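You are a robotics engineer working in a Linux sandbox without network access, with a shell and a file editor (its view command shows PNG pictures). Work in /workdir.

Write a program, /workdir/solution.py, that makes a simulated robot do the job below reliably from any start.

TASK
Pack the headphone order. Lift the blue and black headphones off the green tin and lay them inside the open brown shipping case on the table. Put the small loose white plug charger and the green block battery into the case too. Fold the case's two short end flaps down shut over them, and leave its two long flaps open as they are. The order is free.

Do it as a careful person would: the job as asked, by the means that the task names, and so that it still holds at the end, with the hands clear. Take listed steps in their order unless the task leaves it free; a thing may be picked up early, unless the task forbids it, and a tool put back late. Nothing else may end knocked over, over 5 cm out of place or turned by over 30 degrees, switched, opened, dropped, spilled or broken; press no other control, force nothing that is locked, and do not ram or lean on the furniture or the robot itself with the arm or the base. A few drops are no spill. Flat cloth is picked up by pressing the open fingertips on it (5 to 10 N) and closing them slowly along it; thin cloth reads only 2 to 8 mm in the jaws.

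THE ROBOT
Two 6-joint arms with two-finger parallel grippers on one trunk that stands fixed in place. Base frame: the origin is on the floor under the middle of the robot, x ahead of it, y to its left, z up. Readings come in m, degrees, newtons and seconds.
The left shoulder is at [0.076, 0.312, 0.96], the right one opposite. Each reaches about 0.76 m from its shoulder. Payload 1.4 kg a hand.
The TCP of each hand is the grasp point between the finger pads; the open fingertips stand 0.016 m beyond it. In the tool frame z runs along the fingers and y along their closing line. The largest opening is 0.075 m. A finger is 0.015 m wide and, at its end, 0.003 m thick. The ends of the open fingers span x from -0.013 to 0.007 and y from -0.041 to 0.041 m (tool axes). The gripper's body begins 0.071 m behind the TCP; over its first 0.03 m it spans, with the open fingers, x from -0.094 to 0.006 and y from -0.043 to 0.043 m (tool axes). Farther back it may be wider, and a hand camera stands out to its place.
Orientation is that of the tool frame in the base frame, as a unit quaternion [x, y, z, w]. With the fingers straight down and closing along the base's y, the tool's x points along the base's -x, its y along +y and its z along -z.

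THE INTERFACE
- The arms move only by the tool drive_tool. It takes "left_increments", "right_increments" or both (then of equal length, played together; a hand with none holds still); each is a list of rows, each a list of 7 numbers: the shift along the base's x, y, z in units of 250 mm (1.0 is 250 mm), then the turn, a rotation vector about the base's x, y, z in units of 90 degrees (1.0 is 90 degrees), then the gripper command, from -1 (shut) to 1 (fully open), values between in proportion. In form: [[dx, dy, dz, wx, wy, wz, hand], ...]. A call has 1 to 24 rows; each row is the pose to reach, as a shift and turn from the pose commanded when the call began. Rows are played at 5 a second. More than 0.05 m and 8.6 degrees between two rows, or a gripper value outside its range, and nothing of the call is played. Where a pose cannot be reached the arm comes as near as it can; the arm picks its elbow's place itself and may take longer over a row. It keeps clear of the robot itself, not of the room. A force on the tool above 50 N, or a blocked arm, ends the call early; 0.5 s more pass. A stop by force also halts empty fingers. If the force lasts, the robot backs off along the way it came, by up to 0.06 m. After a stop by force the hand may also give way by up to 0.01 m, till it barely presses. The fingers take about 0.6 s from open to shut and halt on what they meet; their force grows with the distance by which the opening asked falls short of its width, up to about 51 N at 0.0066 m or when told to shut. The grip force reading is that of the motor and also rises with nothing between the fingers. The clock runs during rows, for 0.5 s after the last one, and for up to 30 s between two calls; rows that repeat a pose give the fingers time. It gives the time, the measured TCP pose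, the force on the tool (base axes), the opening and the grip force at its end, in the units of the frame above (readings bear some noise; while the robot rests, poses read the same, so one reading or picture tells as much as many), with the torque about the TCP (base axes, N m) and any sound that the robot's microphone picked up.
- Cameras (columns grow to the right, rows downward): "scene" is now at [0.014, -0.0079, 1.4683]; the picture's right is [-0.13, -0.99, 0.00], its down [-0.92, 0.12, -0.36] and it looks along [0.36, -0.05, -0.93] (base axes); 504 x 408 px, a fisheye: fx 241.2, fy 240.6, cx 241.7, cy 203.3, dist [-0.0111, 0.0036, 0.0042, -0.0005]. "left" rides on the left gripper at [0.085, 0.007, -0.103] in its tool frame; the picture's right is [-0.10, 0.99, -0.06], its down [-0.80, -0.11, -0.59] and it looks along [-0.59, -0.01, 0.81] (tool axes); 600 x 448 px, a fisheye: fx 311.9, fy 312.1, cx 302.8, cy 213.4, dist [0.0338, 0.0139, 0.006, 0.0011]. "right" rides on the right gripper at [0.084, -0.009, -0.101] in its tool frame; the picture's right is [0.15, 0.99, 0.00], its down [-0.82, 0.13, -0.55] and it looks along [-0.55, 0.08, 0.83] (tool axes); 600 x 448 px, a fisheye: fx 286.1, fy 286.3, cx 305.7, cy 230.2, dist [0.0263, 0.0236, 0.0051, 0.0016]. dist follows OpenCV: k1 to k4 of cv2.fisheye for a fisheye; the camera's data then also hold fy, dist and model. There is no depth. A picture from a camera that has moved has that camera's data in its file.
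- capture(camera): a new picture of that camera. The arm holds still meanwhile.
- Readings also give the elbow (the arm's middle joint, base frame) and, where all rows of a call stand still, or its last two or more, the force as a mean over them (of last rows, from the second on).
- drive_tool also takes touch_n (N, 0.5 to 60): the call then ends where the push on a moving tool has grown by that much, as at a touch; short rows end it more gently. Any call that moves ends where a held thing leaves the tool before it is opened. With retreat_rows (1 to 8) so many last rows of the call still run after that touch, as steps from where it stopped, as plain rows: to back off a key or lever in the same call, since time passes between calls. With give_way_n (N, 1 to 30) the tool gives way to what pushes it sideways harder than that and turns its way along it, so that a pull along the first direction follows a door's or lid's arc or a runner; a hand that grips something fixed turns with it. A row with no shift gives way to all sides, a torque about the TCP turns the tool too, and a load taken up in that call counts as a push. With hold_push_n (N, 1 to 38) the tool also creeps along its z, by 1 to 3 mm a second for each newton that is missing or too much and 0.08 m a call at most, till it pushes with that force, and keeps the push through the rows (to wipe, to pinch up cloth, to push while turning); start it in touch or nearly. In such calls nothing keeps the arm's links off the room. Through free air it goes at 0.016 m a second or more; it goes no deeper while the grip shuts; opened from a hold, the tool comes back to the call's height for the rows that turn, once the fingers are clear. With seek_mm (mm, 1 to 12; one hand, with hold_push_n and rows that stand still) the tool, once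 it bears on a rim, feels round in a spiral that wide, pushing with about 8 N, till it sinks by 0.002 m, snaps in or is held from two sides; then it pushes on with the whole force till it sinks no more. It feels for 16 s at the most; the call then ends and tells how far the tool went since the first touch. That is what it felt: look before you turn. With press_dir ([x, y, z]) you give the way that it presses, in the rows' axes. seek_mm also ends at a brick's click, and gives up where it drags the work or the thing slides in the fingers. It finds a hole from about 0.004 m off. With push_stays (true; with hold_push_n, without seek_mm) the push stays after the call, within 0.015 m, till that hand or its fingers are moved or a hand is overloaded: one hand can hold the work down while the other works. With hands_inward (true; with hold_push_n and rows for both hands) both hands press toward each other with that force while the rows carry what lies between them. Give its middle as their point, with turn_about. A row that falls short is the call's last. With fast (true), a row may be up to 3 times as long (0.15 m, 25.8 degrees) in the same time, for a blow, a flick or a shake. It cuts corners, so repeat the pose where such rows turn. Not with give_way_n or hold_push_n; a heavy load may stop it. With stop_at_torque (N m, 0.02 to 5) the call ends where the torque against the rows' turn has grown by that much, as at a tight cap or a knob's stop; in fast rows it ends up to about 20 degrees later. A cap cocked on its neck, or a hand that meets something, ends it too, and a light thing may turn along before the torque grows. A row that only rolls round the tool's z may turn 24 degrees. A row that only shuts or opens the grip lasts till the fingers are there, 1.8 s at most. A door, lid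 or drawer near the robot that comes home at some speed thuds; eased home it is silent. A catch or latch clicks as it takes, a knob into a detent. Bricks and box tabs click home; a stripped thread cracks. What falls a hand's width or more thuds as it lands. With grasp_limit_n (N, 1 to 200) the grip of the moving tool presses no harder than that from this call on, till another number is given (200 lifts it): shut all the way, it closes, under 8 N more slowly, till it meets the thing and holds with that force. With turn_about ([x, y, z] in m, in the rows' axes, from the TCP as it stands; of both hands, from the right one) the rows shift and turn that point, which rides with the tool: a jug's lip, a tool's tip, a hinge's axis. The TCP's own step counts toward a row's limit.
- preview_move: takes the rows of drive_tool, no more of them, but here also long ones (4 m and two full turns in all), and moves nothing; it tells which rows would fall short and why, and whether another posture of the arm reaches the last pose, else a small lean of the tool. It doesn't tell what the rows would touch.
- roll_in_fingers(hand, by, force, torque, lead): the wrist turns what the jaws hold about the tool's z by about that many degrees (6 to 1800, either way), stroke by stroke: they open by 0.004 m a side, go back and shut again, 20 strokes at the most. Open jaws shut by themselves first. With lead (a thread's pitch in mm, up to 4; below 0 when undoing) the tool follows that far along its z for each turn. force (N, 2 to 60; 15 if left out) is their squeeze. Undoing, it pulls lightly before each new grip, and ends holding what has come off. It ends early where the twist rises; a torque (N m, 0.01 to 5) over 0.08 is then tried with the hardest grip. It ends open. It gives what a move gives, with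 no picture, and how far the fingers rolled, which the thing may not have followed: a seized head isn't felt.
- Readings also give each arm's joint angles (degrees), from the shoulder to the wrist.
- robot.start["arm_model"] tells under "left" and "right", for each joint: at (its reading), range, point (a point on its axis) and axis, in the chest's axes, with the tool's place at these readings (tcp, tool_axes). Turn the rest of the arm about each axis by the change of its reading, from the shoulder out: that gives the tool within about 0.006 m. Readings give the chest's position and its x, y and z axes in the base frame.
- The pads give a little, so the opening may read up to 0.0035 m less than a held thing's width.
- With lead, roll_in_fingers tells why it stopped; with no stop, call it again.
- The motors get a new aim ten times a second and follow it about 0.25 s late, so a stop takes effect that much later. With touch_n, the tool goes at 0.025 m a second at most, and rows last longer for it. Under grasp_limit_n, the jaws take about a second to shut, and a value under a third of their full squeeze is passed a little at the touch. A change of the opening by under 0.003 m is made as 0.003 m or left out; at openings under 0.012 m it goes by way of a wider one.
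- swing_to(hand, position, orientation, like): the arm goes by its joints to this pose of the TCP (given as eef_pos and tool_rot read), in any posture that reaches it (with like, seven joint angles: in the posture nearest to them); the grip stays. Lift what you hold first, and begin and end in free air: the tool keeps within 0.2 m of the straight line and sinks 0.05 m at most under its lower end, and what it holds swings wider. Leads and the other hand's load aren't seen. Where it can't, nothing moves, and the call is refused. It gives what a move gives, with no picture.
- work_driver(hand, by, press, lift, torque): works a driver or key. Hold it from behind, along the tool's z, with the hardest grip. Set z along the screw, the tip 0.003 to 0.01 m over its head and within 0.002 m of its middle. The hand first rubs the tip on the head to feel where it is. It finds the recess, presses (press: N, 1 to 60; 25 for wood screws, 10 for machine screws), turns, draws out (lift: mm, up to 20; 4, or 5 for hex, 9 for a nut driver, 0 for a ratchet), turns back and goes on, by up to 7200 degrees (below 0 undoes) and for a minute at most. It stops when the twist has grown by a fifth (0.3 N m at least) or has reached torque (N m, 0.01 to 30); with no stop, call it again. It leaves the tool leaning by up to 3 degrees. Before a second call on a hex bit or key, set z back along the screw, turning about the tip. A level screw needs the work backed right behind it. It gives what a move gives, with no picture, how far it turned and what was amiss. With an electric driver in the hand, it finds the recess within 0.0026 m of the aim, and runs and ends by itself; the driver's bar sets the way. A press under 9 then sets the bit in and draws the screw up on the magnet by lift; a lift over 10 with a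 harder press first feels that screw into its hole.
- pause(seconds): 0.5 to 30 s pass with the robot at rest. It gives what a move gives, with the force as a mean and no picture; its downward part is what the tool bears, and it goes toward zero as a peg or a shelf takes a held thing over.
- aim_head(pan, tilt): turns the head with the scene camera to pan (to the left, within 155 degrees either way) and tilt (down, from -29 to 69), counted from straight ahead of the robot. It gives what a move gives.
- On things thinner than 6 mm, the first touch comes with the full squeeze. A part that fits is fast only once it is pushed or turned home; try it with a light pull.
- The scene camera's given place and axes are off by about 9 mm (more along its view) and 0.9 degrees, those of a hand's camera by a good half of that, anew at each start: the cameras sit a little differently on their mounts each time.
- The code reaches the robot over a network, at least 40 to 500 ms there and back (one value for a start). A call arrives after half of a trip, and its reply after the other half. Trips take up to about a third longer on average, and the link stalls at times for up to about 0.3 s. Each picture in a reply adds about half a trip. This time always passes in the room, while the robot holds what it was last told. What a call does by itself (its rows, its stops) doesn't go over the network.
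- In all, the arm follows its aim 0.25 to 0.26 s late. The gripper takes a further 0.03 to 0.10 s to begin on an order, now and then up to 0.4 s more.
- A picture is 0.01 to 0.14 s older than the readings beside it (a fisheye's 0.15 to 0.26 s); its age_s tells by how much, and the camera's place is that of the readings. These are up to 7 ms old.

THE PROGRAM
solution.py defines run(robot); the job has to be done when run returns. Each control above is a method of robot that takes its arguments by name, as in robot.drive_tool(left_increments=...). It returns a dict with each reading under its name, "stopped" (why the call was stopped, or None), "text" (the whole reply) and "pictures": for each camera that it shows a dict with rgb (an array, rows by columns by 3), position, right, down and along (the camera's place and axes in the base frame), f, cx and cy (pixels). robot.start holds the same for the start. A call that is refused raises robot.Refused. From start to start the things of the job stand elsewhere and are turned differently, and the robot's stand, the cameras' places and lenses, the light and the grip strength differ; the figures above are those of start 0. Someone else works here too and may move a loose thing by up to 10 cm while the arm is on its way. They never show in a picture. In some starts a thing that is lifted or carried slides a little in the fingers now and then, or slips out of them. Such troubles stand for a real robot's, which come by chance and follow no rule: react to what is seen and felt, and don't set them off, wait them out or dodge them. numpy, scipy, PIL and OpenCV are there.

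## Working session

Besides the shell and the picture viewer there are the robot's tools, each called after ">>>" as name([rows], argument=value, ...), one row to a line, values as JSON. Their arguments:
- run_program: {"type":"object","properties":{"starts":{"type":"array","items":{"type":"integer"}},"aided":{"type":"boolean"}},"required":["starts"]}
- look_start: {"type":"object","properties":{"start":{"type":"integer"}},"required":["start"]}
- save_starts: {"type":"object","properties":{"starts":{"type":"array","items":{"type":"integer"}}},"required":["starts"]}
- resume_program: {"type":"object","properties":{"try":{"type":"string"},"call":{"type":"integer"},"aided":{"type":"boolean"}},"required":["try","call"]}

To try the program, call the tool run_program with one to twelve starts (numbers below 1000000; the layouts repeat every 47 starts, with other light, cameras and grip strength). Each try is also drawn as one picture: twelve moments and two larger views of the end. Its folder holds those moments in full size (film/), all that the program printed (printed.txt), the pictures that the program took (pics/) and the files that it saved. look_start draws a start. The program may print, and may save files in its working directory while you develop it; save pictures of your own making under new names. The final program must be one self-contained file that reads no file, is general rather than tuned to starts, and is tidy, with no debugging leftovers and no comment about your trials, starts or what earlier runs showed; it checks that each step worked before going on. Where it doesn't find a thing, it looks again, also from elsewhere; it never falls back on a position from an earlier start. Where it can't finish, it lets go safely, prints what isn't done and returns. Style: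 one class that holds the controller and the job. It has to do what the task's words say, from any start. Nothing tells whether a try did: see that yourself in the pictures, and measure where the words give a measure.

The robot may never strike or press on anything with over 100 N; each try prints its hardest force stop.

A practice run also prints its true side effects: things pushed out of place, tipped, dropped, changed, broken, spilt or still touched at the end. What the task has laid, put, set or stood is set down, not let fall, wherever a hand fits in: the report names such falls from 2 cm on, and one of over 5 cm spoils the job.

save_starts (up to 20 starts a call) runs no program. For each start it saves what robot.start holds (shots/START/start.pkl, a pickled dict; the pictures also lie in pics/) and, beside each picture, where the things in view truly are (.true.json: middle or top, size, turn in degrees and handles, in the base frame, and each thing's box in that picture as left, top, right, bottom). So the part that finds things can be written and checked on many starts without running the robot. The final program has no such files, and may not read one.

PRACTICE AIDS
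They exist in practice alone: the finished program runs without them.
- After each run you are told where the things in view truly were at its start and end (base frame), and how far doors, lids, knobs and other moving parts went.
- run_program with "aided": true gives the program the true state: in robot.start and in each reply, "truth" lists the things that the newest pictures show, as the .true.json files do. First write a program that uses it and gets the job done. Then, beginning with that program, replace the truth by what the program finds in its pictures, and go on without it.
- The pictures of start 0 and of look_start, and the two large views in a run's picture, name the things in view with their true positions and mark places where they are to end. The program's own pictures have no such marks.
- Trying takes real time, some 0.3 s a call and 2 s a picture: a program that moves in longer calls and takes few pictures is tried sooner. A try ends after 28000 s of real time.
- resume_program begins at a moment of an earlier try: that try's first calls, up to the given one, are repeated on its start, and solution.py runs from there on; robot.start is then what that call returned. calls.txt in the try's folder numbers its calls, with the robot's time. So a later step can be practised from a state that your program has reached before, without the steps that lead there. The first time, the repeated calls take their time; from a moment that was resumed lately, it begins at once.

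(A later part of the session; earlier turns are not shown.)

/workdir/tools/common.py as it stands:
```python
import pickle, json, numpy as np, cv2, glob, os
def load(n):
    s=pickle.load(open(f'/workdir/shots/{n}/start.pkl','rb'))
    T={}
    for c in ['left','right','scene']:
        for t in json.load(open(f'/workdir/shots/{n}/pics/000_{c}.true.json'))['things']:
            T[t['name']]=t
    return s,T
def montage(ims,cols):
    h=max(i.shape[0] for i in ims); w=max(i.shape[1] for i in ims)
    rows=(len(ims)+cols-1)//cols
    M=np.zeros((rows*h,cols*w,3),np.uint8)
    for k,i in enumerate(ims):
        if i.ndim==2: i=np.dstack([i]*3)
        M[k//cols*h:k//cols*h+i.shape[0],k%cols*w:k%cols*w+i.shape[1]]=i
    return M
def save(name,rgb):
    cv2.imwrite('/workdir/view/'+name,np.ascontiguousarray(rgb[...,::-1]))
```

View /workdir/view/m.png

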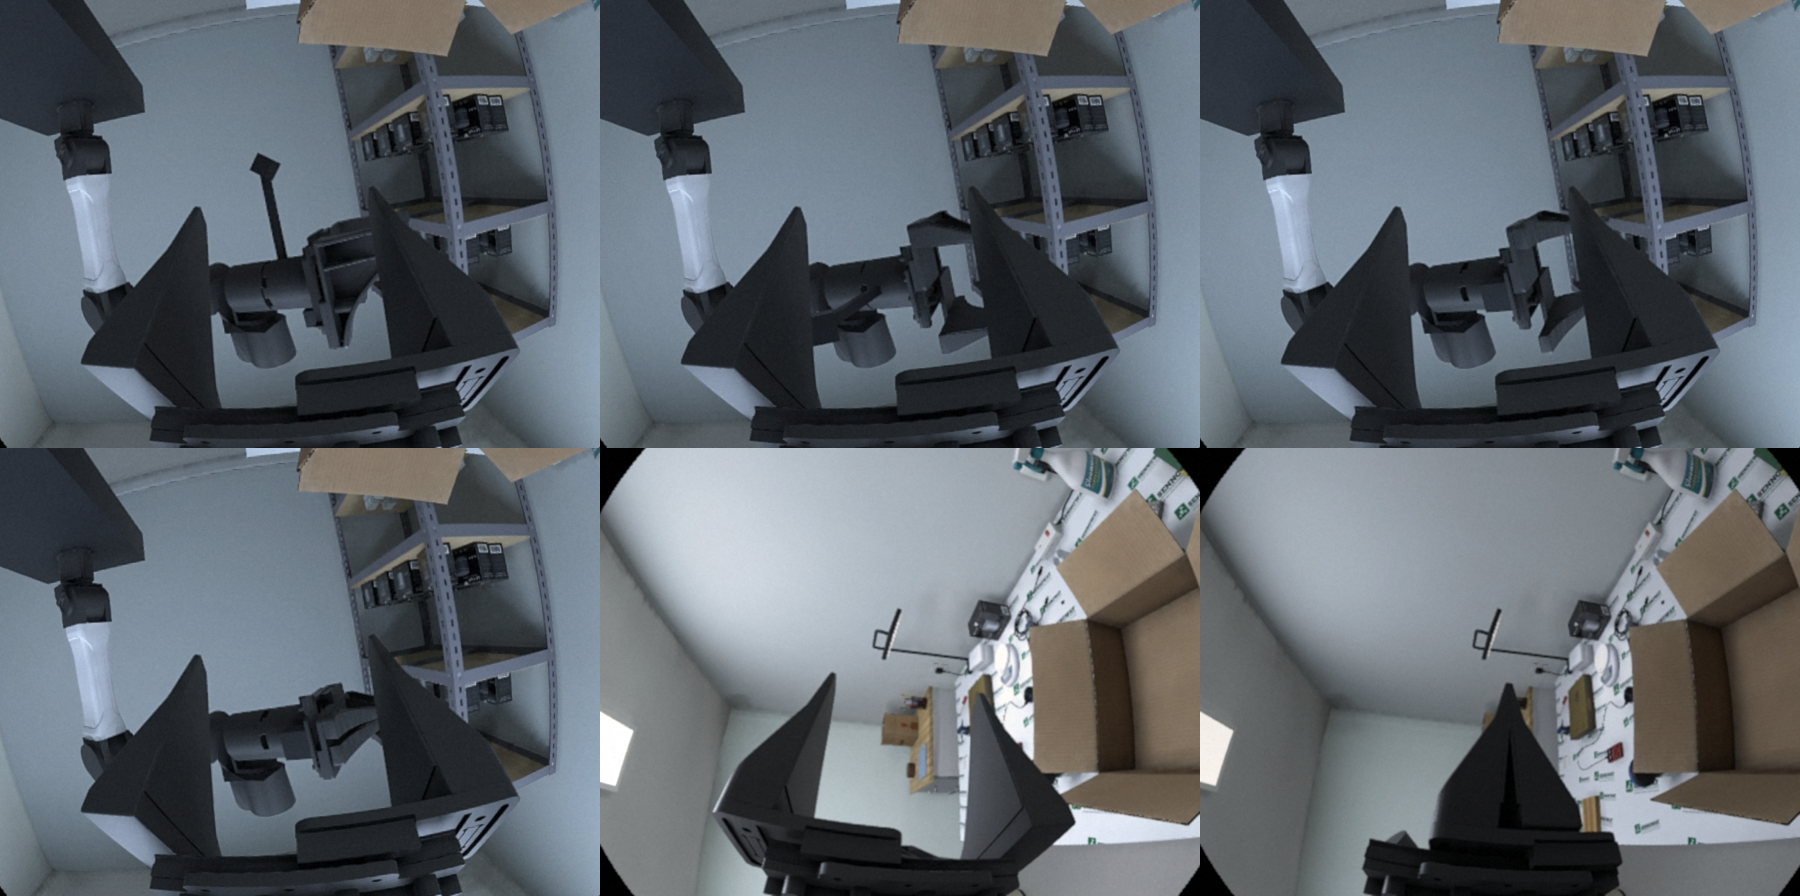

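View /workdir/runs/004_start0/film.png

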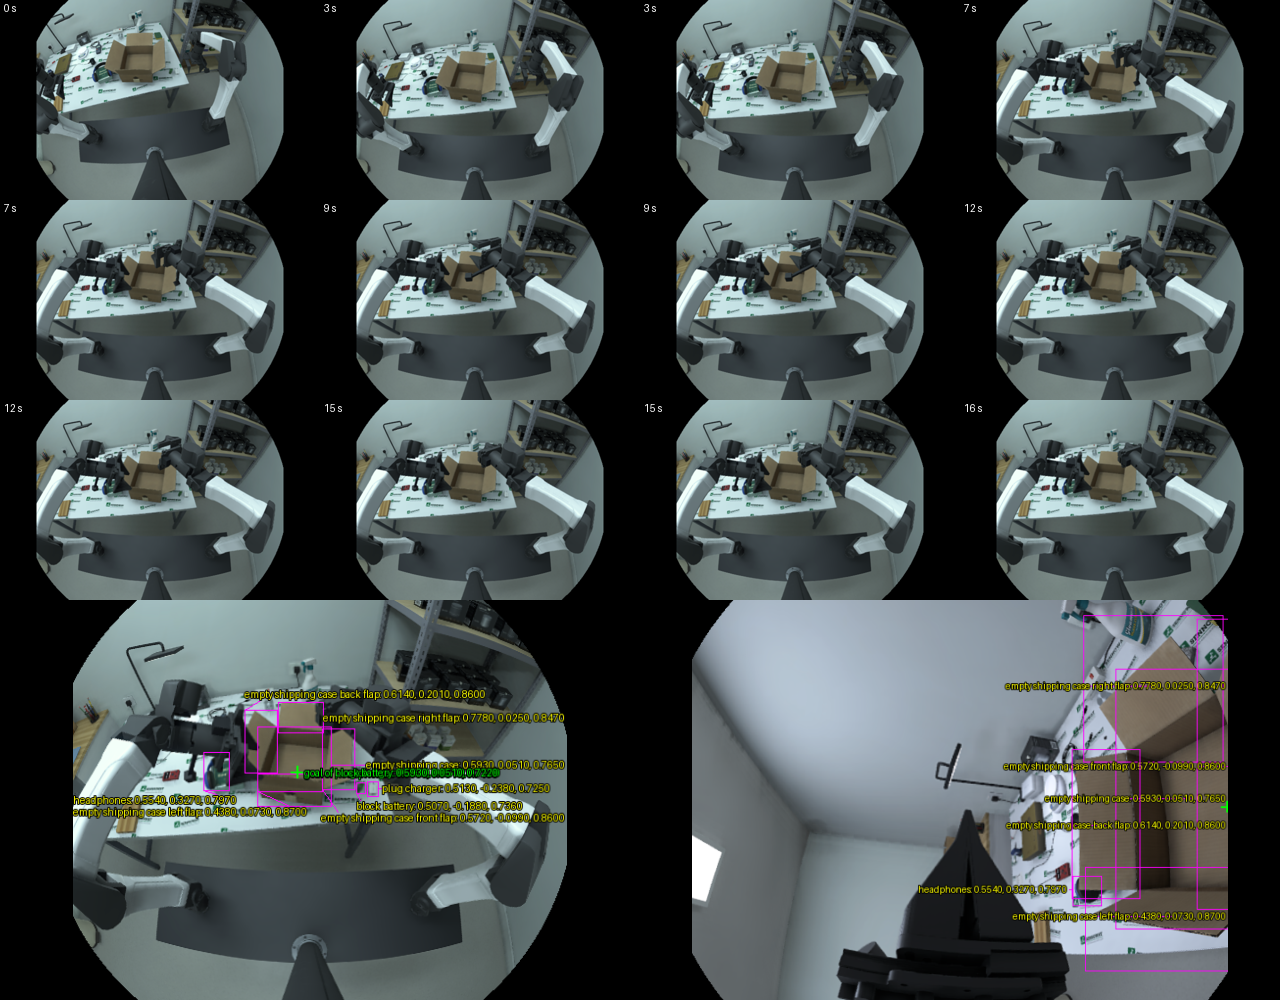

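```bash
cd /workdir && mkdir -p src && cat > src/a_kin.py <<'E'
import cv2
import numpy as np
from types import SimpleNamespace as Rec
from scipy import ndimage, optimize
from scipy.spatial.transform import Rotation

UP = np.array([0.0, 0.0, 1.0])
HANDS = ("left", "right")

# ---------------------------------------------------------------- arm kinematics
# Joints: turret, shoulder, elbow, wrist pitch, wrist yaw, roll (radians).
TURRET = {"left": np.array([0.06, 0.3, 0.96]), "right": np.array([0.06, -0.3, 0.96])}
SHOULDER, UPPER_ARM, WRIST_LINK = 0.02, 0.264, 0.074
FOREARM, FOREARM_BEND = np.hypot(0.245, 0.06), np.arctan2(0.06, 0.245)
WRIST_TO_TCP = np.array([0.044, 0.0, 0.1663])
JOINT_LOW = np.radians([-140, -85, 17, -85, -85, -115])
JOINT_HIGH = np.radians([140, 115, 168, 85, 85, 115])
FULL_OPENING = 0.075


def unit(v):
    v = np.asarray(v, float)
    return v / np.maximum(np.linalg.norm(v, axis=-1, keepdims=True), 1e-12)


def norm(v):
    return np.linalg.norm(v, axis=-1)


def turn(rotvec):
    return Rotation.from_rotvec(rotvec).as_matrix()


def rotvec(matrix):
    return Rotation.from_matrix(matrix).as_rotvec()


def heading(angle):
    angle = np.asarray(angle, float)
    return np.stack([np.cos(angle), np.sin(angle), 0 * angle], -1)


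def yaw_matrix(angle):
    c, s = np.cos(angle), np.sin(angle)
    return np.array([[c, -s, 0], [s, c, 0], [0, 0, 1.0]])


def forward(hand, q):
    """TCP place, tool axes and (shoulder, elbow, wrist pitch, wrist centre, wrist yaw axis)."""
    q = np.asarray(q, float)
    out, side = heading(q[..., 0]), heading(q[..., 0] + np.pi / 2)

    def along(angle):
        return np.sin(angle)[..., None] * out + np.cos(angle)[..., None] * UP

    shoulder = TURRET[hand] + SHOULDER * out
    elbow = shoulder + UPPER_ARM * along(q[..., 1])
    wrist = elbow + FOREARM * along(q[..., 1] + q[..., 2] - FOREARM_BEND)
    pitch = q[..., 1] + q[..., 2] + q[..., 3]
    centre = wrist + WRIST_LINK * along(pitch)
    axis = along(pitch + np.pi / 2)
    z = np.cos(q[..., 4:5]) * along(pitch) + np.sin(q[..., 4:5]) * side
    x = np.cos(q[..., 5:6]) * axis + np.sin(q[..., 5:6]) * np.cross(z, axis)
    R = np.stack([x, np.cross(z, x), z], -1)
    return centre + R @ WRIST_TO_TCP, R, (shoulder, elbow, wrist, centre, axis)


def inverse(hand, p, R):
    """Joints for TCP poses, and the room left to the nearest joint end (below 0: out of reach)."""
    w = p - R @ WRIST_TO_TCP - TURRET[hand]
    q0 = np.arctan2(w[..., 1], w[..., 0])
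    out, side = heading(q0), heading(q0 + np.pi / 2)
    x, z = R[..., 0], R[..., 2]
    q4 = np.arcsin(np.clip((z * side).sum(-1), -1, 1))
    pitch = (np.arctan2((z * out).sum(-1), z[..., 2]) + 0.5) % (2 * np.pi) - 0.5
    r = np.hypot(w[..., 0], w[..., 1]) - SHOULDER - WRIST_LINK * np.sin(pitch)
    h = w[..., 2] - WRIST_LINK * np.cos(pitch)
    cosine = (r * r + h * h - UPPER_ARM ** 2 - FOREARM ** 2) / (2 * UPPER_ARM * FOREARM)
    bend = np.arccos(np.clip(cosine, -1, 1))
    q1 = np.arctan2(r, h) - np.arctan2(FOREARM * np.sin(bend), UPPER_ARM + FOREARM * np.cos(bend))
    q2 = bend + FOREARM_BEND
    axis = np.cos(pitch)[..., None] * out - np.sin(pitch)[..., None] * UP
    q5 = np.arctan2((x * np.cross(z, axis)).sum(-1), (x * axis).sum(-1))
    q = np.stack([q0, q1, q2, pitch - q1 - q2, q4, q5], -1)
    room = np.minimum(q - JOINT_LOW, JOINT_HIGH - q).min(-1) - np.maximum(cosine - 1, 0)
    return q, room
E
cat > src/probe_base.py <<'E'

import pickle
def frame(z,x):
    z=unit(z); x=np.array(x,float); x=unit(x-z*(x@z)); return np.c_[x,np.cross(z,x),z]
class P:
    def __init__(s,robot):
        s.r=robot; s.st=robot.start; s.g={'left':1,'right':1}; s.log=open('log.txt','w'); s.views=[]
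        s.cmd={h:s.pose(h) for h in HANDS}; s.T={}; s.note(robot.start)
    def note(s,r):
        t=r.get('truth')
        if t:
            for x in (t['things'] if isinstance(t,dict) else t): s.T[x['name']]=x
    def say(s,*a): print(*a,file=s.log,flush=True)
    def pose(s,h): return np.array(s.st[h+'_eef_pos']),Rotation.from_quat(s.st[h+'_tool_rot']).as_matrix()
    def q(s,h): return inverse(h,*s.cmd[h])[0]
    def play(s,h,ps,Rs,**kw):
        for i in range(0,len(ps),24):
            p0,R0=s.cmd[h]
            rows=[[*((p-p0)/0.25),*(rotvec(R@R0.T)/(np.pi/2)),s.g[h]] for p,R in zip(ps[i:i+24],Rs[i:i+24])]
            s.st=s.r.drive_tool(**{h+'_increments':np.array(rows).tolist()},**kw)
            s.cmd[h]=(ps[i:i+24][-1],Rs[i:i+24][-1])
            extra=[l for l in s.st['text'].split('\n') if not l.startswith(('left_','right_','chest','head','t:')) and 'allow a turn' not in l]
            p,R=s.pose(h)
            s.say(h,s.st['t'],'at',p,'err',np.round(1000*(p-s.cmd[h][0]),1),np.degrees(rotvec(R@s.cmd[h][1].T)).round(1),'F',s.st[h+'_contact_force'],s.st[h+'_opening'],s.st['stopped'],extra)
            if s.st['stopped']: s.cmd[h]=s.pose(h); return False
        return True
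    def line(s,h,p,R=None,step=0.03,**kw):
        p0,R0=s.cmd[h]; R=R0 if R is None else R; p=np.array(p,float); w=rotvec(R@R0.T)
        n=int(max(norm(p-p0)/step,norm(w)/0.13))+1; t=np.arange(1,n+1)[:,None]/n
        return s.play(h,p0+t*(p-p0),turn(t*w)@R0,**kw)
    def joint(s,h,q):
        q0=s.q(h)
        for n in range(1,200):
            ps,Rs,_=forward(h,q0+np.linspace(0,1,n+1)[:,None]*(q-q0))
            if norm(np.diff(ps,axis=0)).max()<0.04 and norm(rotvec(Rs[1:]@Rs[:-1].transpose(0,2,1))).max()<0.135: break
        return s.play(h,ps[1:],Rs[1:])
    def cap(s,c,tag=''):
        r=s.r.capture(camera=c); s.note(r); v=dict(r['pictures'][c]); v['cam']=c; v['tag']=tag; v['truth']=r.get('truth'); v['st']={k:x for k,x in s.st.items() if k not in('pictures','truth','arm_model')}; s.views.append(v); return v
    def dump(s): pickle.dump((s.views,s.T),open('views.pkl','wb'))
E
cat > src/probe1.py <<'E'
def run(robot):
    s=P(robot)
    s.st=robot.aim_head(pan=0,tilt=55); s.cap('scene')
    s.line('right',s.cmd['right'][0]+[-0.05,0,0.12])
    Rr=frame([1,0.7,0],[0,0,-1]); pr=np.array([0.45,-0.02,1.17]); s.joint('right',inverse('right',pr,Rr)[0])
    W=pr-Rr@WRIST_TO_TCP
    mid=W+0.1*Rr[:,2]; side=unit([-0.7,1,0]); cam=mid+0.3*side
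    Rl=frame(-side-0.3*UP,[0,0,-1]); pl=cam-Rl@np.array([0.085,0,-0.103])
    q,room=inverse('left',pl,Rl); s.say(np.degrees(q),room); s.joint('left',np.clip(q,JOINT_LOW,JOINT_HIGH))
    s.cap('left')
    q=s.q('right'); q[5]=-np.pi/2; s.joint('right',q); s.cap('left')
    s.g['right']=-1; s.line('right',s.cmd['right'][0]); s.cap('left')
    s.joint('left',np.radians([0,-40,100,84,0,0]))
    # near flap: push on an arc with the shut fingertips
    f=s.T['empty shipping case left flap']; piv=np.array(f['pivot']); ax=np.array(f['axis']); out=np.cross(ax,UP)
    def pt(a,r=0.075): a=np.radians(a); return piv+ax*0.03+r*(np.sin(a)*out+np.cos(a)*UP)
    R=frame(-out*0.8+[0,0.3,-1],out)
    tip=R[:,2]*0.016
    s.joint('right',inverse('right',pt(50)-tip+0.12*UP-0.05*R[:,2],R)[0])
    s.line('right',pt(50)-tip-0.03*R[:,2]); s.line('right',pt(50)-tip)
    def rep(a):
        s.cap('scene'); s.say('A',a,[(k[20:],t['now']) for k,t in s.T.items() if 'flap' in k],s.T['empty shipping case']['centre'])
    for a in [30,10,-10,-30]: s.line('right',pt(a)-tip,step=0.01)
    rep(-30)
    for a in [-10,10]: s.line('right',pt(a)-tip,step=0.01)
    rep(10)
    for a in [-10,-30,-50,-70,-80]: s.line('right',pt(a)-tip,step=0.01)
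    rep(-80)
    for a in [-60,-40]: s.line('right',pt(a)-tip,step=0.01)
    rep(-40)
    for a in [-60,-80,-88,-94,-100]:
        s.line('right',pt(a)-tip,step=0.01)
        if a<-80: rep(a)
    for a in [-80,-60,-40]: s.line('right',pt(a)-tip,step=0.01)
    rep(-40)
    robot.pause(seconds=20); rep(-40)
    s.dump()
E
cat src/a_kin.py src/probe_base.py src/probe1.py > solution.py
```

```text
(no output)
```

>>> run_program(starts=[0], aided=true)

```text
start 0: the program ran to its end; ended at 80 s after 45 calls; force stops 0; side effects: none; picture: runs/005_start0/film.png
truly, at the start (base frame, m): headphones middle [0.554, 0.327, 0.797], turned -75.0 degrees; case top [0.593, 0.051, 0.719], turned -8.0 degrees; plug charger middle [0.513, -0.238, 0.725], turned 0.0 degrees; empty shipping case middle [0.593, 0.051, 0.765], turned -8.0 degrees; block battery middle [0.507, -0.188, 0.736], turned 132.0 degrees; empty shipping case right flap middle [0.778, 0.025, 0.847], turned to 57.2 degrees (shut -90.0, open 60.0); empty shipping case left flap middle [0.438, 0.073, 0.87], turned to 18.1 degrees (shut -90.0, open 60.0); empty shipping case front flap middle [0.572, -0.099, 0.86], turned to 45.1 degrees (shut -90.0, open 60.0); biscuit tin lid middle [0.554, 0.327, 0.758], turned -75.0 degrees
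truly, at the end (base frame, m): headphones middle [0.554, 0.327, 0.797], turned -75.0 degrees; plug charger middle [0.513, -0.238, 0.725], turned 0.0 degrees; empty shipping case middle [0.593, 0.051, 0.765], turned -8.0 degrees; block battery middle [0.507, -0.188, 0.736], turned 132.0 degrees; empty shipping case right flap middle [0.778, 0.025, 0.847], turned to 57.4 degrees (shut -90.0, open 60.0); empty shipping case left flap middle [0.511, 0.062, 0.817], turned to -90.0 degrees (shut -90.0, open 60.0); empty shipping case front flap middle [0.572, -0.099, 0.86], turned to 45.3 degrees (shut -90.0, open 60.0); empty shipping case back flap middle [0.615, 0.201, 0.86], turned to 45.3 degrees (shut -90.0, open 60.0); biscuit tin lid middle [0.554, 0.327, 0.758], turned -75.0 degrees; biscuit tin middle [0.554, 0.327, 0.738], turned -75.0 degrees
truly, parts that move: empty shipping case right flap turns from -90 (shut) to 60 (open) degrees: 57.2 at the start, 57.2 to 57.4 on the way, 57.4 at the end; empty shipping case left flap turns from -90 (shut) to 60 (open) degrees: 18.1 at the start, -90 to 18.1 on the way, -90 at the end; empty shipping case front flap turns from -90 (shut) to 60 (open) degrees: 45.1 at the start, 45.1 to 45.3 on the way, 45.3 at the end; empty shipping case back flap turns from -90 (shut) to 60 (open) degrees: 45.1 at the start, 45.1 to 45.3 on the way, 45.3 at the end
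```

```bash
cd /workdir && ls runs/005_start0; cut -c1-170 runs/005_start0/log.txt | sed 's/None \[\]//; s/  */ /g'; python3 - <<'E'
import sys; sys.path.insert(0,'tools'); sys.path.insert(0,'src')
from common import *
from a_kin import *
V,T=pickle.load(open('runs/005_start0/views.pkl','rb'))
def proj(v,P):
    c=(P-v['position'])@np.c_[v['right'],v['down'],v['along']]
    r=np.hypot(c[...,0],c[...,1]); t=np.arctan2(r,c[...,2]); k=v['dist']; d=t*(1+k[0]*t**2+k[1]*t**4+k[2]*t**6+k[3]*t**8)/r
    return np.stack([v['f']*d*c[...,0]+v['cx'],v['fy']*d*c[...,1]+v['cy']],-1).astype(np.float32)
ims=[]
for i,v in enumerate([v for v in V if v['cam']=='left']):
    p=np.array(v['st']['right_eef_pos']); R=Rotation.from_quat(v['st']['right_tool_rot']).as_matrix()
    a,b=np.meshgrid(np.arange(-0.28,0.06,0.000625),np.arange(-0.16,0.14,0.000625))
    P=p+a[...,None]*R[:,2]+b[...,None]*R[:,0 if i==0 else 1]+(0 if i==0 else -0.044)*R[:,0]
    im=cv2.remap(v['rgb'],proj(v,P),None,cv2.INTER_CUBIC); im=(255*(im/255.)**0.6).astype(np.uint8)
    o=im.copy(); o[::32]=[255,255,0]; o[:,::32]=[255,255,0]; o[256]=[255,0,0]; o[:,448]=[255,0,0]
    ims.append(cv2.addWeighted(im,0.6,o,0.4,0))
save('m.png',montage(ims,3))
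E
```

```text
calls.txt
film
film.png
log.txt
pics
printed.txt
solution.py
views.pkl
right 3.5 at [ 0.3454 -0.3033 1.0022] err [-2.4 -1.1 -2.2] [-0. 0.8 -0.2] F [0.2, 0.3, -4.7] 0.0749 
right 6.9 at [ 0.4541 -0.0213 1.1661] err [ 4.1 -1.3 -3.9] [-0.2 0.6 -0.3] F [1.8, -1.0, 0.0] 0.0749 
[-31.76160694 -21.58408902 81.97048936 47.69582699 -22.21234885
 7.03658949] 0.6510806437506917
left 10.9 at [0.2952 0.0856 1.2611] err [ 1. -1.3 -4.7] [0.4 0.4 0.1] F [-0.2, -0.5, -1.5] 0.0749 
right 14.5 at [ 0.4765 -0.0548 1.2102] err [ 1.3 1.2 -3.8] [ 0.3 0.6 -0.2] F [1.3, -0.2, -0.1] 0.0749 
right 16.3 at [ 0.4765 -0.0549 1.2103] err [ 1.3 1.1 -3.7] [-0.1 0.4 -0.3] F [2.7, 0.3, 0.0] 0.0 
left 19.3 at [0.2 0.2974 1.118 ] err [ 1.9 -2.6 1.6] [-0.1 -0.8 -0.5] F [-0.1, -2.3, 3.0] 0.0749 
right 24.3 at [0.3536 0.0382 1.0376] err [ 0.2 -0.5 1.2] [0.4 0.1 0.4] F [-2.2, -5.4, -4.6] 0.0 
right 26.1 at [0.3649 0.0434 0.9067] err [-0.8 1.8 5.8] [ 0.5 -0.4 0.1] F [0.5, 0.9, 1.8] 0.0 
right 27.3 at [0.3803 0.0454 0.88 ] err [-3.8 -0.6 2.4] [-0.2 0.1 -0.1] F [-6.5, -5.6, 1.2] 0.0 
right 28.6 at [0.402 0.0445 0.8969] err [-1.8 1.3 2.5] [ 0.4 -0.2 -0.1] F [-4.5, -4.4, -1.0] 0.0 
right 30.0 at [0.4266 0.0412 0.9057] err [-1.5 1.4 2.4] [ 0.4 -0.3 -0.1] F [-4.3, -5.0, -0.8] 0.0 
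right 31.4 at [0.4509 0.0387 0.9062] err [-3. 2.6 2.9] [ 0.4 -0.4 0. ] F [-1.2, 0.1, -0.7] 0.0 
right 32.9 at [0.4755 0.0334 0.8982] err [-2.6 0.7 3.8] [ 0.2 -0.1 -0. ] F [-5.6, -3.4, -0.8] 0.0 
A -30 [('right flap', 57.3), ('left flap', -34.7), ('front flap', 45.2), ('back flap', 45.1)] [0.593, 0.051, 0.765]
right 34.7 at [0.4544 0.0355 0.8992] err [ 0.5 -0.6 -4.1] [-0.3 0.5 0.3] F [4.7, 3.9, 0.5] 0.0 
right 36.1 at [0.429 0.0378 0.8979] err [ 0.9 -2. -5.4] [-0.7 1. 0.3] F [4.1, 3.5, 1.1] 0.0 
A 10 [('right flap', 57.3), ('left flap', -34.8), ('front flap', 45.2), ('back flap', 45.1)] [0.593, 0.051, 0.765]
right 37.9 at [0.4537 0.0371 0.908 ] err [-0.2 1. 4.7] [ 0.4 -0.3 -0.2] F [-4.5, -4.8, -0.9] 0.0 
right 39.3 at [0.4758 0.0331 0.8984] err [-2.3 0.4 4. ] [ 0.2 -0.2 -0.2] F [-4.0, -3.8, 0.4] 0.0 
right 40.8 at [0.4929 0.0297 0.881 ] err [-5. -0.2 3.4] [-0. 0.3 -0.2] F [-5.3, -2.3, -0.3] 0.0 
right 42.2 at [0.5057 0.0277 0.8568] err [-5. -0.4 1.7] [-0.3 0.4 -0.1] F [-5.9, -2.9, 0.5] 0.0 
right 43.4 at [0.5101 0.0283 0.8467] err [-4. 0.7 4.3] [ 0.1 0.2 -0.1] F [-3.9, -1.9, 1.2] 0.0 
A -80 [('right flap', 57.3), ('left flap', -86.5), ('front flap', 45.2), ('back flap', 45.2)] [0.593, 0.051, 0.765]
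right 45.1 at [0.5037 0.0269 0.8579] err [-1.6 -2. -9. ] [-0.5 0.9 0.1] F [1.4, 1.3, -3.1] 0.0 
right 46.5 at [0.4928 0.0324 0.8827] err [ 4.1 1.2 -4.2] [0. 0.1 0.3] F [5.9, 4.2, 0.2] 0.0 
A -40 [('right flap', 57.3), ('left flap', -87.2), ('front flap', 45.2), ('back flap', 45.2)] [0.593, 0.051, 0.765]
right 48.3 at [0.5023 0.0289 0.8694] err [-3. 0. 2.5] [-0.2 0.2 -0.1] F [-8.7, -7.5, -0.5] 0.0 
right 49.7 at [0.5134 0.029 0.8501] err [-0.7 1.4 7.7] [ 0.3 -0.3 -0.3] F [-1.5, -0.3, 2.1] 0.0 
right 50.9 at [0.5156 0.03 0.8423] err [ 0.4 2.5 10.3] [ 0.5 -0.5 -0.1] F [0.2, 0.8, 2.5] 0.0 None ['heard: thud']
A -88 [('right flap', 57.3), ('left flap', -90.0), ('front flap', 45.2), ('back flap', 45.2)] [0.593, 0.051, 0.765]
right 52.3 at [0.5158 0.03 0.8414] err [ 0.8 2.5 17.2] [ 0.5 -0.6 -0.1] F [0.0, 1.2, 6.2] 0.0 
A -94 [('right flap', 57.3), ('left flap', -90.0), ('front flap', 45.2), ('back flap', 45.2)] [0.593, 0.051, 0.765]
right 53.7 at [0.5157 0.0302 0.8406] err [ 1.6 2.6 24.2] [ 0.5 -0.7 -0.1] F [0.0, 1.4, 9.4] 0.0 
A -100 [('right flap', 57.4), ('left flap', -90.0), ('front flap', 45.3), ('back flap', 45.2)] [0.593, 0.051, 0.765]
right 55.5 at [0.5153 0.0298 0.8431] err [1.2 2.2 0.7] [ 0.4 -0.6 -0. ] F [-3.3, -2.5, -0.9] 0.0 
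right 56.9 at [0.5052 0.0264 0.8566] err [ -0.1 -2.5 -10.3] [-0.5 0.9 0.1] F [2.9, 1.5, -2.1] 0.0 
right 58.3 at [0.4914 0.0305 0.8806] err [ 2.7 -0.7 -6.3] [-0.1 0.4 0.3] F [5.0, 3.6, -0.7] 0.0 
A -40 [('right flap', 57.4), ('left flap', -90.0), ('front flap', 45.3), ('back flap', 45.3)] [0.593, 0.051, 0.765]
A -40 [('right flap', 57.4), ('left flap', -90.0), ('front flap', 45.3), ('back flap', 45.3)] [0.593, 0.051, 0.765]
```

View /workdir/view/m.png

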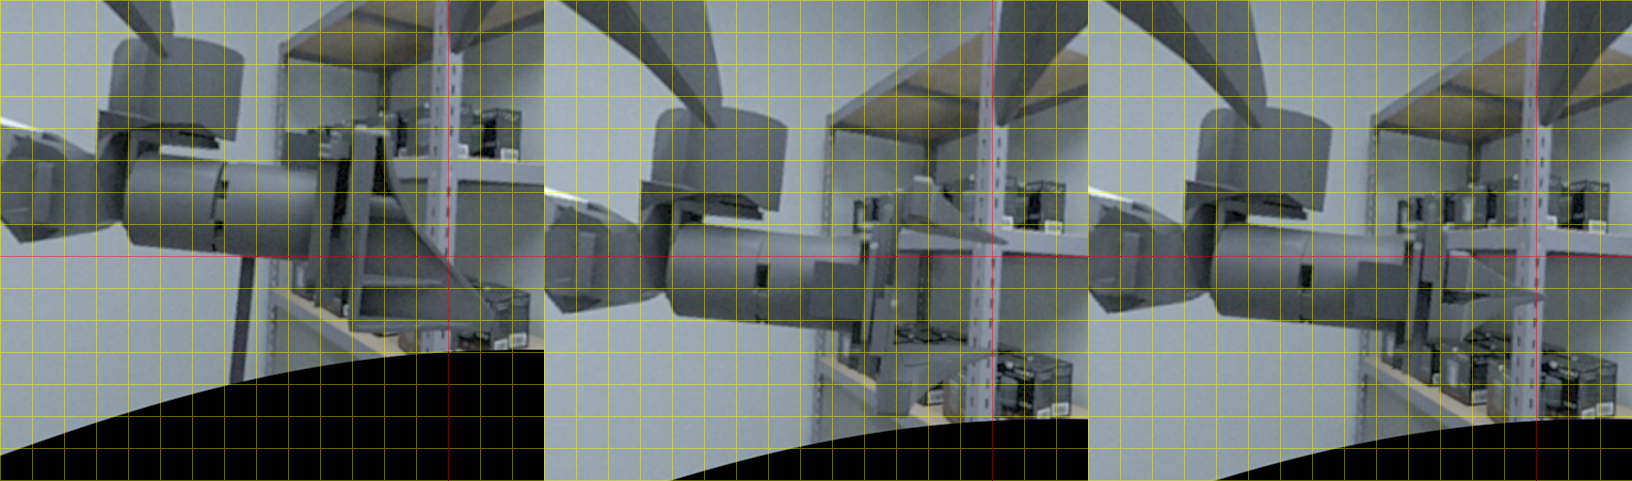

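```bash
cd /workdir && cat >> tools/common.py <<'E'
def proj(v,P):
    c=(P-v['position'])@np.c_[v['right'],v['down'],v['along']]
    r=np.hypot(c[...,0],c[...,1]); t=np.arctan2(r,c[...,2]); k=v['dist']; d=t*(1+k[0]*t**2+k[1]*t**4+k[2]*t**6+k[3]*t**8)/r
    return np.stack([v['f']*d*c[...,0]+v['cx'],v['fy']*d*c[...,1]+v['cy']],-1).astype(np.float32)
E
python3 - <<'E'
import sys; sys.path.insert(0,'tools')
from common import *
ims=[]
for n in [0,4,7,9,12,20,30,37,39,40,44,46]:
    s,T=load(n); v=s['pictures']['scene']; z=T['empty shipping case']['foot_top_z'][0]
    y,x=np.meshgrid(np.arange(1.0,-0.8,-0.004),np.arange(1.4,0.0,-0.004))
    im=cv2.remap(v['rgb'],proj(v,np.dstack([x,y,x*0+z])),None,cv2.INTER_CUBIC)
    o=im.copy(); o[::50]=[255,255,0]; o[:,::50]=[255,255,0]; o[:,250]=[255,0,0]
    im=cv2.addWeighted(im,0.7,o,0.3,0); cv2.putText(im,str(n),(5,20),0,0.7,(255,0,0),2); ims.append(im)
save('m.png',montage(ims,4))
E
```

```text
(no output)
```

View /workdir/view/m.png

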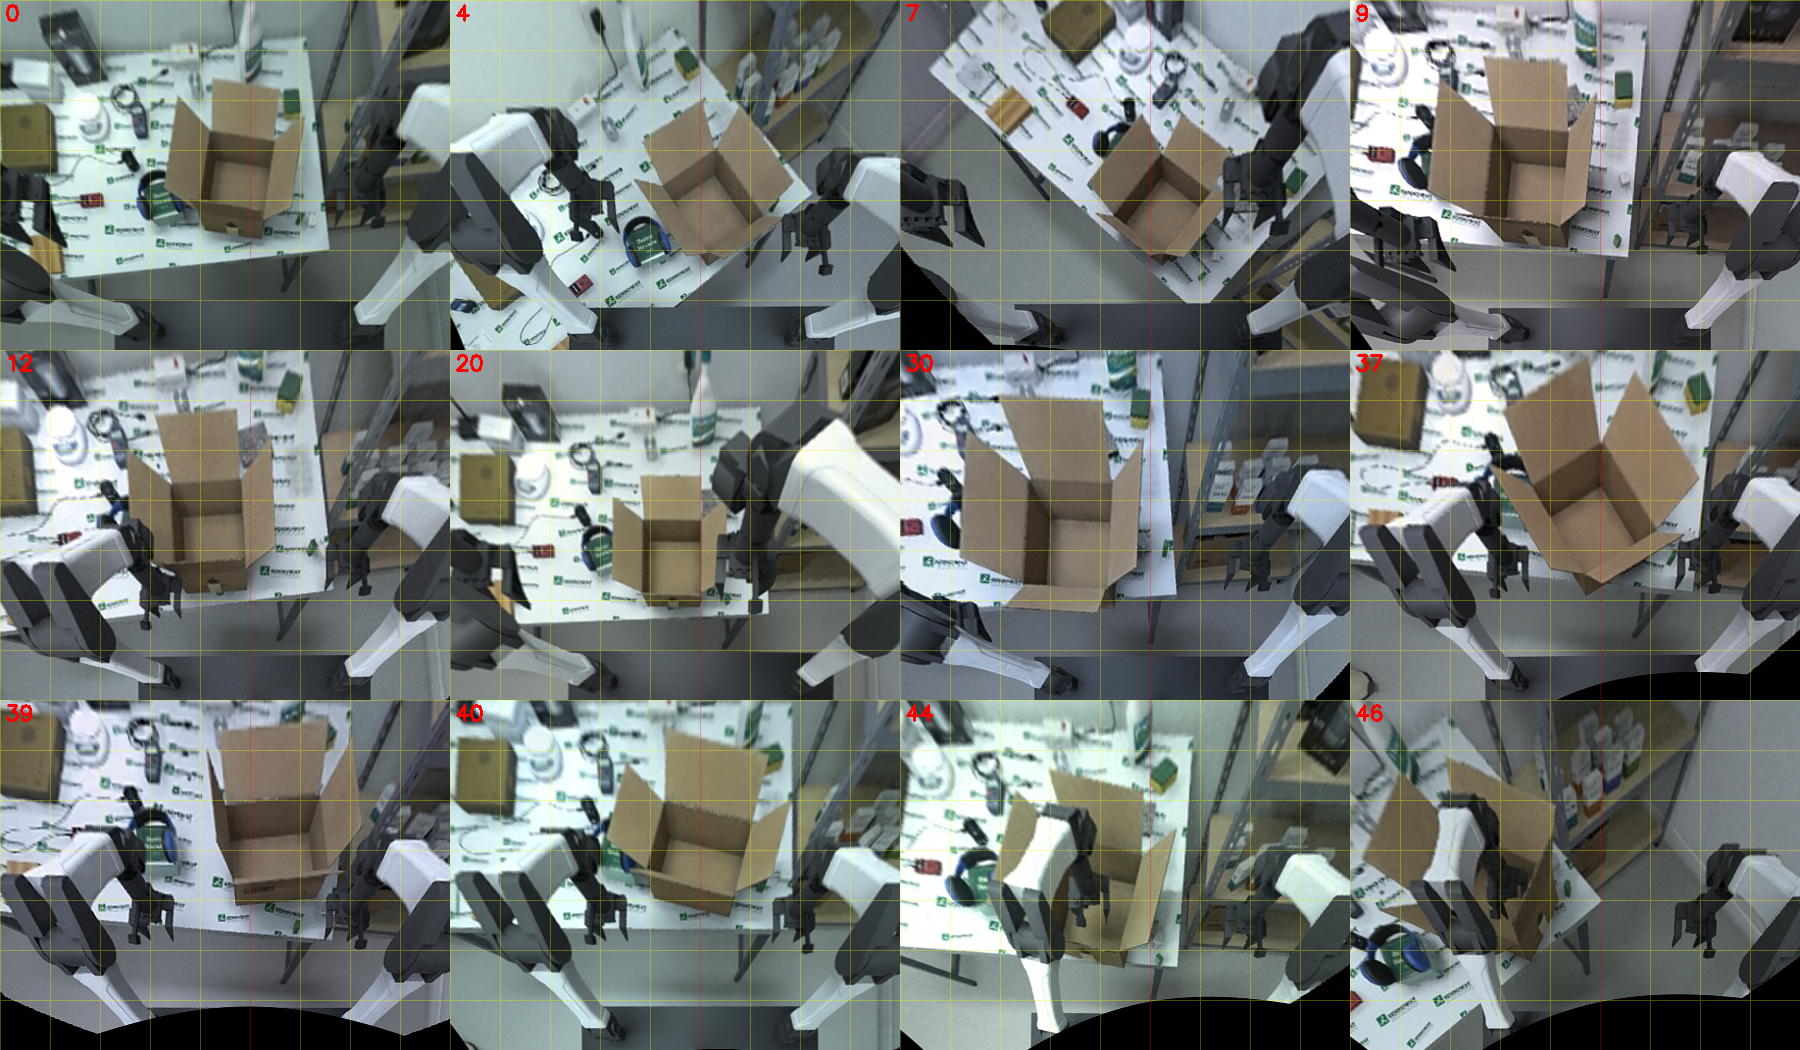

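```bash
cd /workdir && cat > tools/truecam.py <<'E'
import sys; sys.path.insert(0,'/workdir/tools'); sys.path.insert(0,'/workdir/src')
from common import *
from a_kin import *
import itertools
C=np.array(list(itertools.product([-.5,.5],repeat=3)))
def proj64(v,P,d=np.zeros(6)):
    R=turn(d[3:])@np.c_[v['right'],v['down'],v['along']]
    c=(P-v['position']-d[:3])@R
    r=np.hypot(c[...,0],c[...,1]); t=np.arctan2(r,c[...,2]); k=v['dist']; dd=t*(1+k[0]*t**2+k[1]*t**4+k[2]*t**6+k[3]*t**8)/r
    return np.stack([v['f']*dd*c[...,0]+v['cx'],v['fy']*dd*c[...,1]+v['cy']],-1)
def corners(t,T):
    if 'flap' in t['name']:
        c=T['empty shipping case']; L,W,H=c['size']; w=(W if ('left' in t['name'] or 'right' in t['name']) else L)
        ax=unit(t['axis']); out=np.cross(ax,UP); a=np.radians(t['now']); d=np.sin(a)*out+np.cos(a)*UP
        ln=2*norm(np.array(t['centre'])-t['pivot'])
        return np.array(t['centre'])+(C*[w-(0.008 if w==W else 0),ln,0.004])@np.array([ax,d,np.cross(ax,d)])
    if t['name'] in('empty shipping case','block battery','biscuit tin lid','biscuit tin') and t.get('tilt',0)<2:
        return np.array(t['centre'])+(C*t['size'])@yaw_matrix(np.radians(t['yaw'])).T
def truecam(v,things,T):
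    obs=[(corners(t,T),t['box'],t['name']) for t in things if 'box' in t]; obs=[o for o in obs if o[0] is not None]
    if len(obs)<3: return None
    def res(d):
        r=[]
        for P,b,_ in obs:
            u=proj64(v,P,d); r+=list(np.r_[u.min(0),u.max(0)]-b)
        return np.array(r)
    s=optimize.least_squares(res,np.zeros(6),loss='soft_l1',x_scale=0.01)
    return s.x,np.abs(res(np.zeros(6))).mean(),np.abs(s.fun).mean(),len(obs),s.fun.reshape(-1,4),[o[2] for o in obs]
if __name__=='__main__':
    np.set_printoptions(precision=1,suppress=True,linewidth=200)
    for n in range(8):
        s,T=load(n)
        for c in ['scene','left','right']:
            r=truecam(s['pictures'][c],json.load(open(f'shots/{n}/pics/000_{c}.true.json'))['things'],T)
            if r: print(n,c,r[0][:3]*1000,np.degrees(r[0][3:]),'%.1f %.1f'%r[1:3],r[3])
    for n in [0,9,20,19]:
        s,T=load(n); c=T['empty shipping case']
        print(c['size'],c['foot_top_z'],T['case']['size'],T['case']['top'][2],[(k[20:],round(2*norm(np.array(t['centre'])-t['pivot']),3),round(norm((np.array(t['pivot'])-c['centre'])[:2]),4),t['pivot'][2]) for k,t in T.items() if 'flap' in k])
E
python3 tools/truecam.py | sed 's/np.float64//g'
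```

```text
0 scene [ -8.6  11.7 -14.9] [-0.4 -0.7 -0.2] 1.3 0.7 6
0 left [  3.6 -10.4 -27.1] [ 0.9 -1.1 -2. ] 11.4 8.0 6
0 right [ -7.7 -16.   51.5] [-4.4  3.9 -0. ] 15.3 11.3 6
1 scene [15.6  9.3 -2.5] [-0.4 -0.5 -0.4] 3.8 2.0 6
1 left [ -24.3   32.7 -104.1] [ -5.7 -18.5  -0.7] 24.5 17.6 6
1 right [ -2.1   4.9 -17.4] [ 0.8  0.8 -1.5] 22.1 16.3 7
2 scene [26.3 54.5 69.9] [-2.7  4.1 -3.6] 4.6 3.6 5
2 left [18.7 19.3 24.1] [-0.1  3.1 -2.3] 8.5 5.5 6
2 right [ -8.  -23.   -4.8] [-1.9  0.3  3.1] 16.6 11.8 6
3 scene [-34.7  13.3 -11.4] [-0.8 -3.  -1.1] 3.1 2.5 7
3 left [-36.    7.3  23.5] [-0.3  1.2  3.2] 37.4 26.4 7
3 right [-36.2  27.7 -38.6] [  2.5 -18.3   0.2] 51.7 31.6 3
4 scene [  3.1 -24.1  -6.9] [ 1.8 -0.6  0.3] 3.2 2.5 7
4 left [-2.2 -2.5 67.5] [0.8 8.4 4.6] 30.8 20.4 6
4 right [18.4 -4.6 11.4] [0.3 4.4 2.3] 11.6 8.2 7
5 scene [ 3.6  0.7 37.1] [ 0.8  1.3 -0.4] 6.1 5.5 8
5 left [14.3 81.5 21. ] [-2.3  0.1 -8.4] 24.7 10.5 5
5 right [-29.  -22.9  96.4] [-3.1 12.8  0.5] 179.0 39.5 7
6 scene [-13.7 -11.   21.2] [0.1 0.8 0.1] 3.9 2.3 7
6 left [ 1.5  4.7 21.5] [ 0.5  0.4 -2.9] 15.6 6.2 5
6 right [ 10.3 -10.4  16.3] [2.9 4.6 2.6] 20.1 14.5 5
7 scene [ 7.8 18.8  3.5] [-1.2  0.2 -0.8] 1.1 0.6 5
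7 left [ -0.3 -18.9  -2.1] [ 2.5 -1.7 -0.1] 5.8 3.1 5
7 right [11.2 -2.9 11. ] [1.9 3.  0.5] 6.8 1.4 5
[0.283, 0.228, 0.103] [0.714, 0.816] [0.275, 0.22] 0.719 [('right flap', (0.112), (0.1394), 0.817), ('left flap', (0.111), (0.1393), 0.817), ('front flap', (0.111), (0.112), 0.821)]
[0.331, 0.267, 0.12] [0.824, 0.944] [0.322, 0.257] 0.83 [('right flap', (0.13), (0.1638), 0.945), ('left flap', (0.131), (0.1628), 0.945), ('front flap', (0.129), (0.1315), 0.95), ('back flap', (0.129), (0.1316), 0.95)]
[0.264, 0.213, 0.096] [0.707, 0.803] [0.257, 0.205] 0.712 [('right flap', (0.106), (0.131), 0.803), ('left flap', (0.106), (0.13), 0.803), ('back flap', (0.105), (0.104), 0.807), ('front flap', (0.105), (0.105), 0.807)]
[0.353, 0.285, 0.129] [0.801, 0.929] [0.343, 0.274] 0.807 [('right flap', (0.139), (0.1745), 0.93), ('left flap', (0.14), (0.1744), 0.93), ('front flap', (0.139), (0.1402), 0.935), ('back flap', (0.139), (0.1402), 0.935)]
```

```bash
cd /workdir && python3 - <<'E'
s=open('tools/truecam.py').read()
s=s.replace("obs=[o for o in obs if o[0] is not None]","obs=[((o[0].min(0)+o[0].max(0))/2+C*np.ptp(o[0],axis=0),o[1],o[2]) for o in obs if o[0] is not None]; obs=[o for o in obs if (unit(o[0]-v['position'])@v['along']).min()>0.15]")
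s=s[:s.index("    for n in [0,9,20,19]")]
open('tools/truecam.py','w').write(s)
E
python3 tools/truecam.py
```

```text
0 scene [-65.4 -19.   -2. ] [-0.4 -2.7  2.6] 4.9 3.8 6
0 left [-35.8   0.5   4.7] [1.6 0.1 0.4] 14.7 9.2 6
0 right [-61.4 -18.5  82.1] [-5.1  5.1 -3.5] 20.9 13.6 6
1 scene [-3.  45.5 79.8] [-1.3  2.3 -3.9] 6.5 3.5 6
1 left [ -96.9 -119.5  128. ] [ 5.5  8.7 16.1] 29.3 17.4 5
1 right [-45.4  -6.8 -22.6] [ 0.2 -2.7 -1.2] 31.2 24.6 7
2 scene [ -0.3  74.  159.9] [-2.5  5.9 -6.6] 8.2 4.8 5
2 left [-62.2  77.6  62. ] [ 1.4  0.5 -0.9] 18.3 13.3 6
2 right [-166.3   78.1  -63.6] [ -7.  -13.8  -6.2] 25.7 16.7 6
3 scene [-106.9    8.3   50.5] [ 0.7 -4.1 -1.5] 11.8 7.7 7
3 left [-72.3 -74.8 111.6] [ 8.9  6.5 11.6] 38.4 28.1 5
4 scene [185.4 -33.  147.3] [ 2.  14.3  1.4] 6.7 4.7 7
4 left [-8.4 74.9 52.6] [-8.5  8.6  2.9] 53.5 31.3 6
4 right [-47.3 -52.9 -37.1] [ 4.9 -4.2  1.4] 27.2 17.8 7
5 scene [-133.6   59.8 -102.3] [ -2.9 -11.   -1.7] 13.1 10.1 8
5 left [ 11.5 121.9  40.3] [ -3.7   1.6 -10.9] 27.3 14.1 4
5 right [-102.6   -2.8  -31.3] [ 3.5 -7.5 -3.5] 58.0 27.4 4
6 scene [-165.2   50.   -39.3] [-3.8 -9.  -1. ] 7.7 5.6 7
6 left [-67.2 172.7  34.1] [-0.3 -3.2 -5.8] 31.9 19.7 5
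6 right [-22.7 -24.   64.2] [ 7.7  8.5 -4.7] 42.0 27.7 5
7 scene [-195.    -4.1   11.6] [-5.5 -8.6  6. ] 12.7 7.9 5
7 left [103.2 209.4   5.9] [-7.2  7.7 -8.7] 18.6 13.2 5
7 right [ 53.3  -6.4 102.6] [ 1.3 11.6  1.1] 19.6 8.0 5
```

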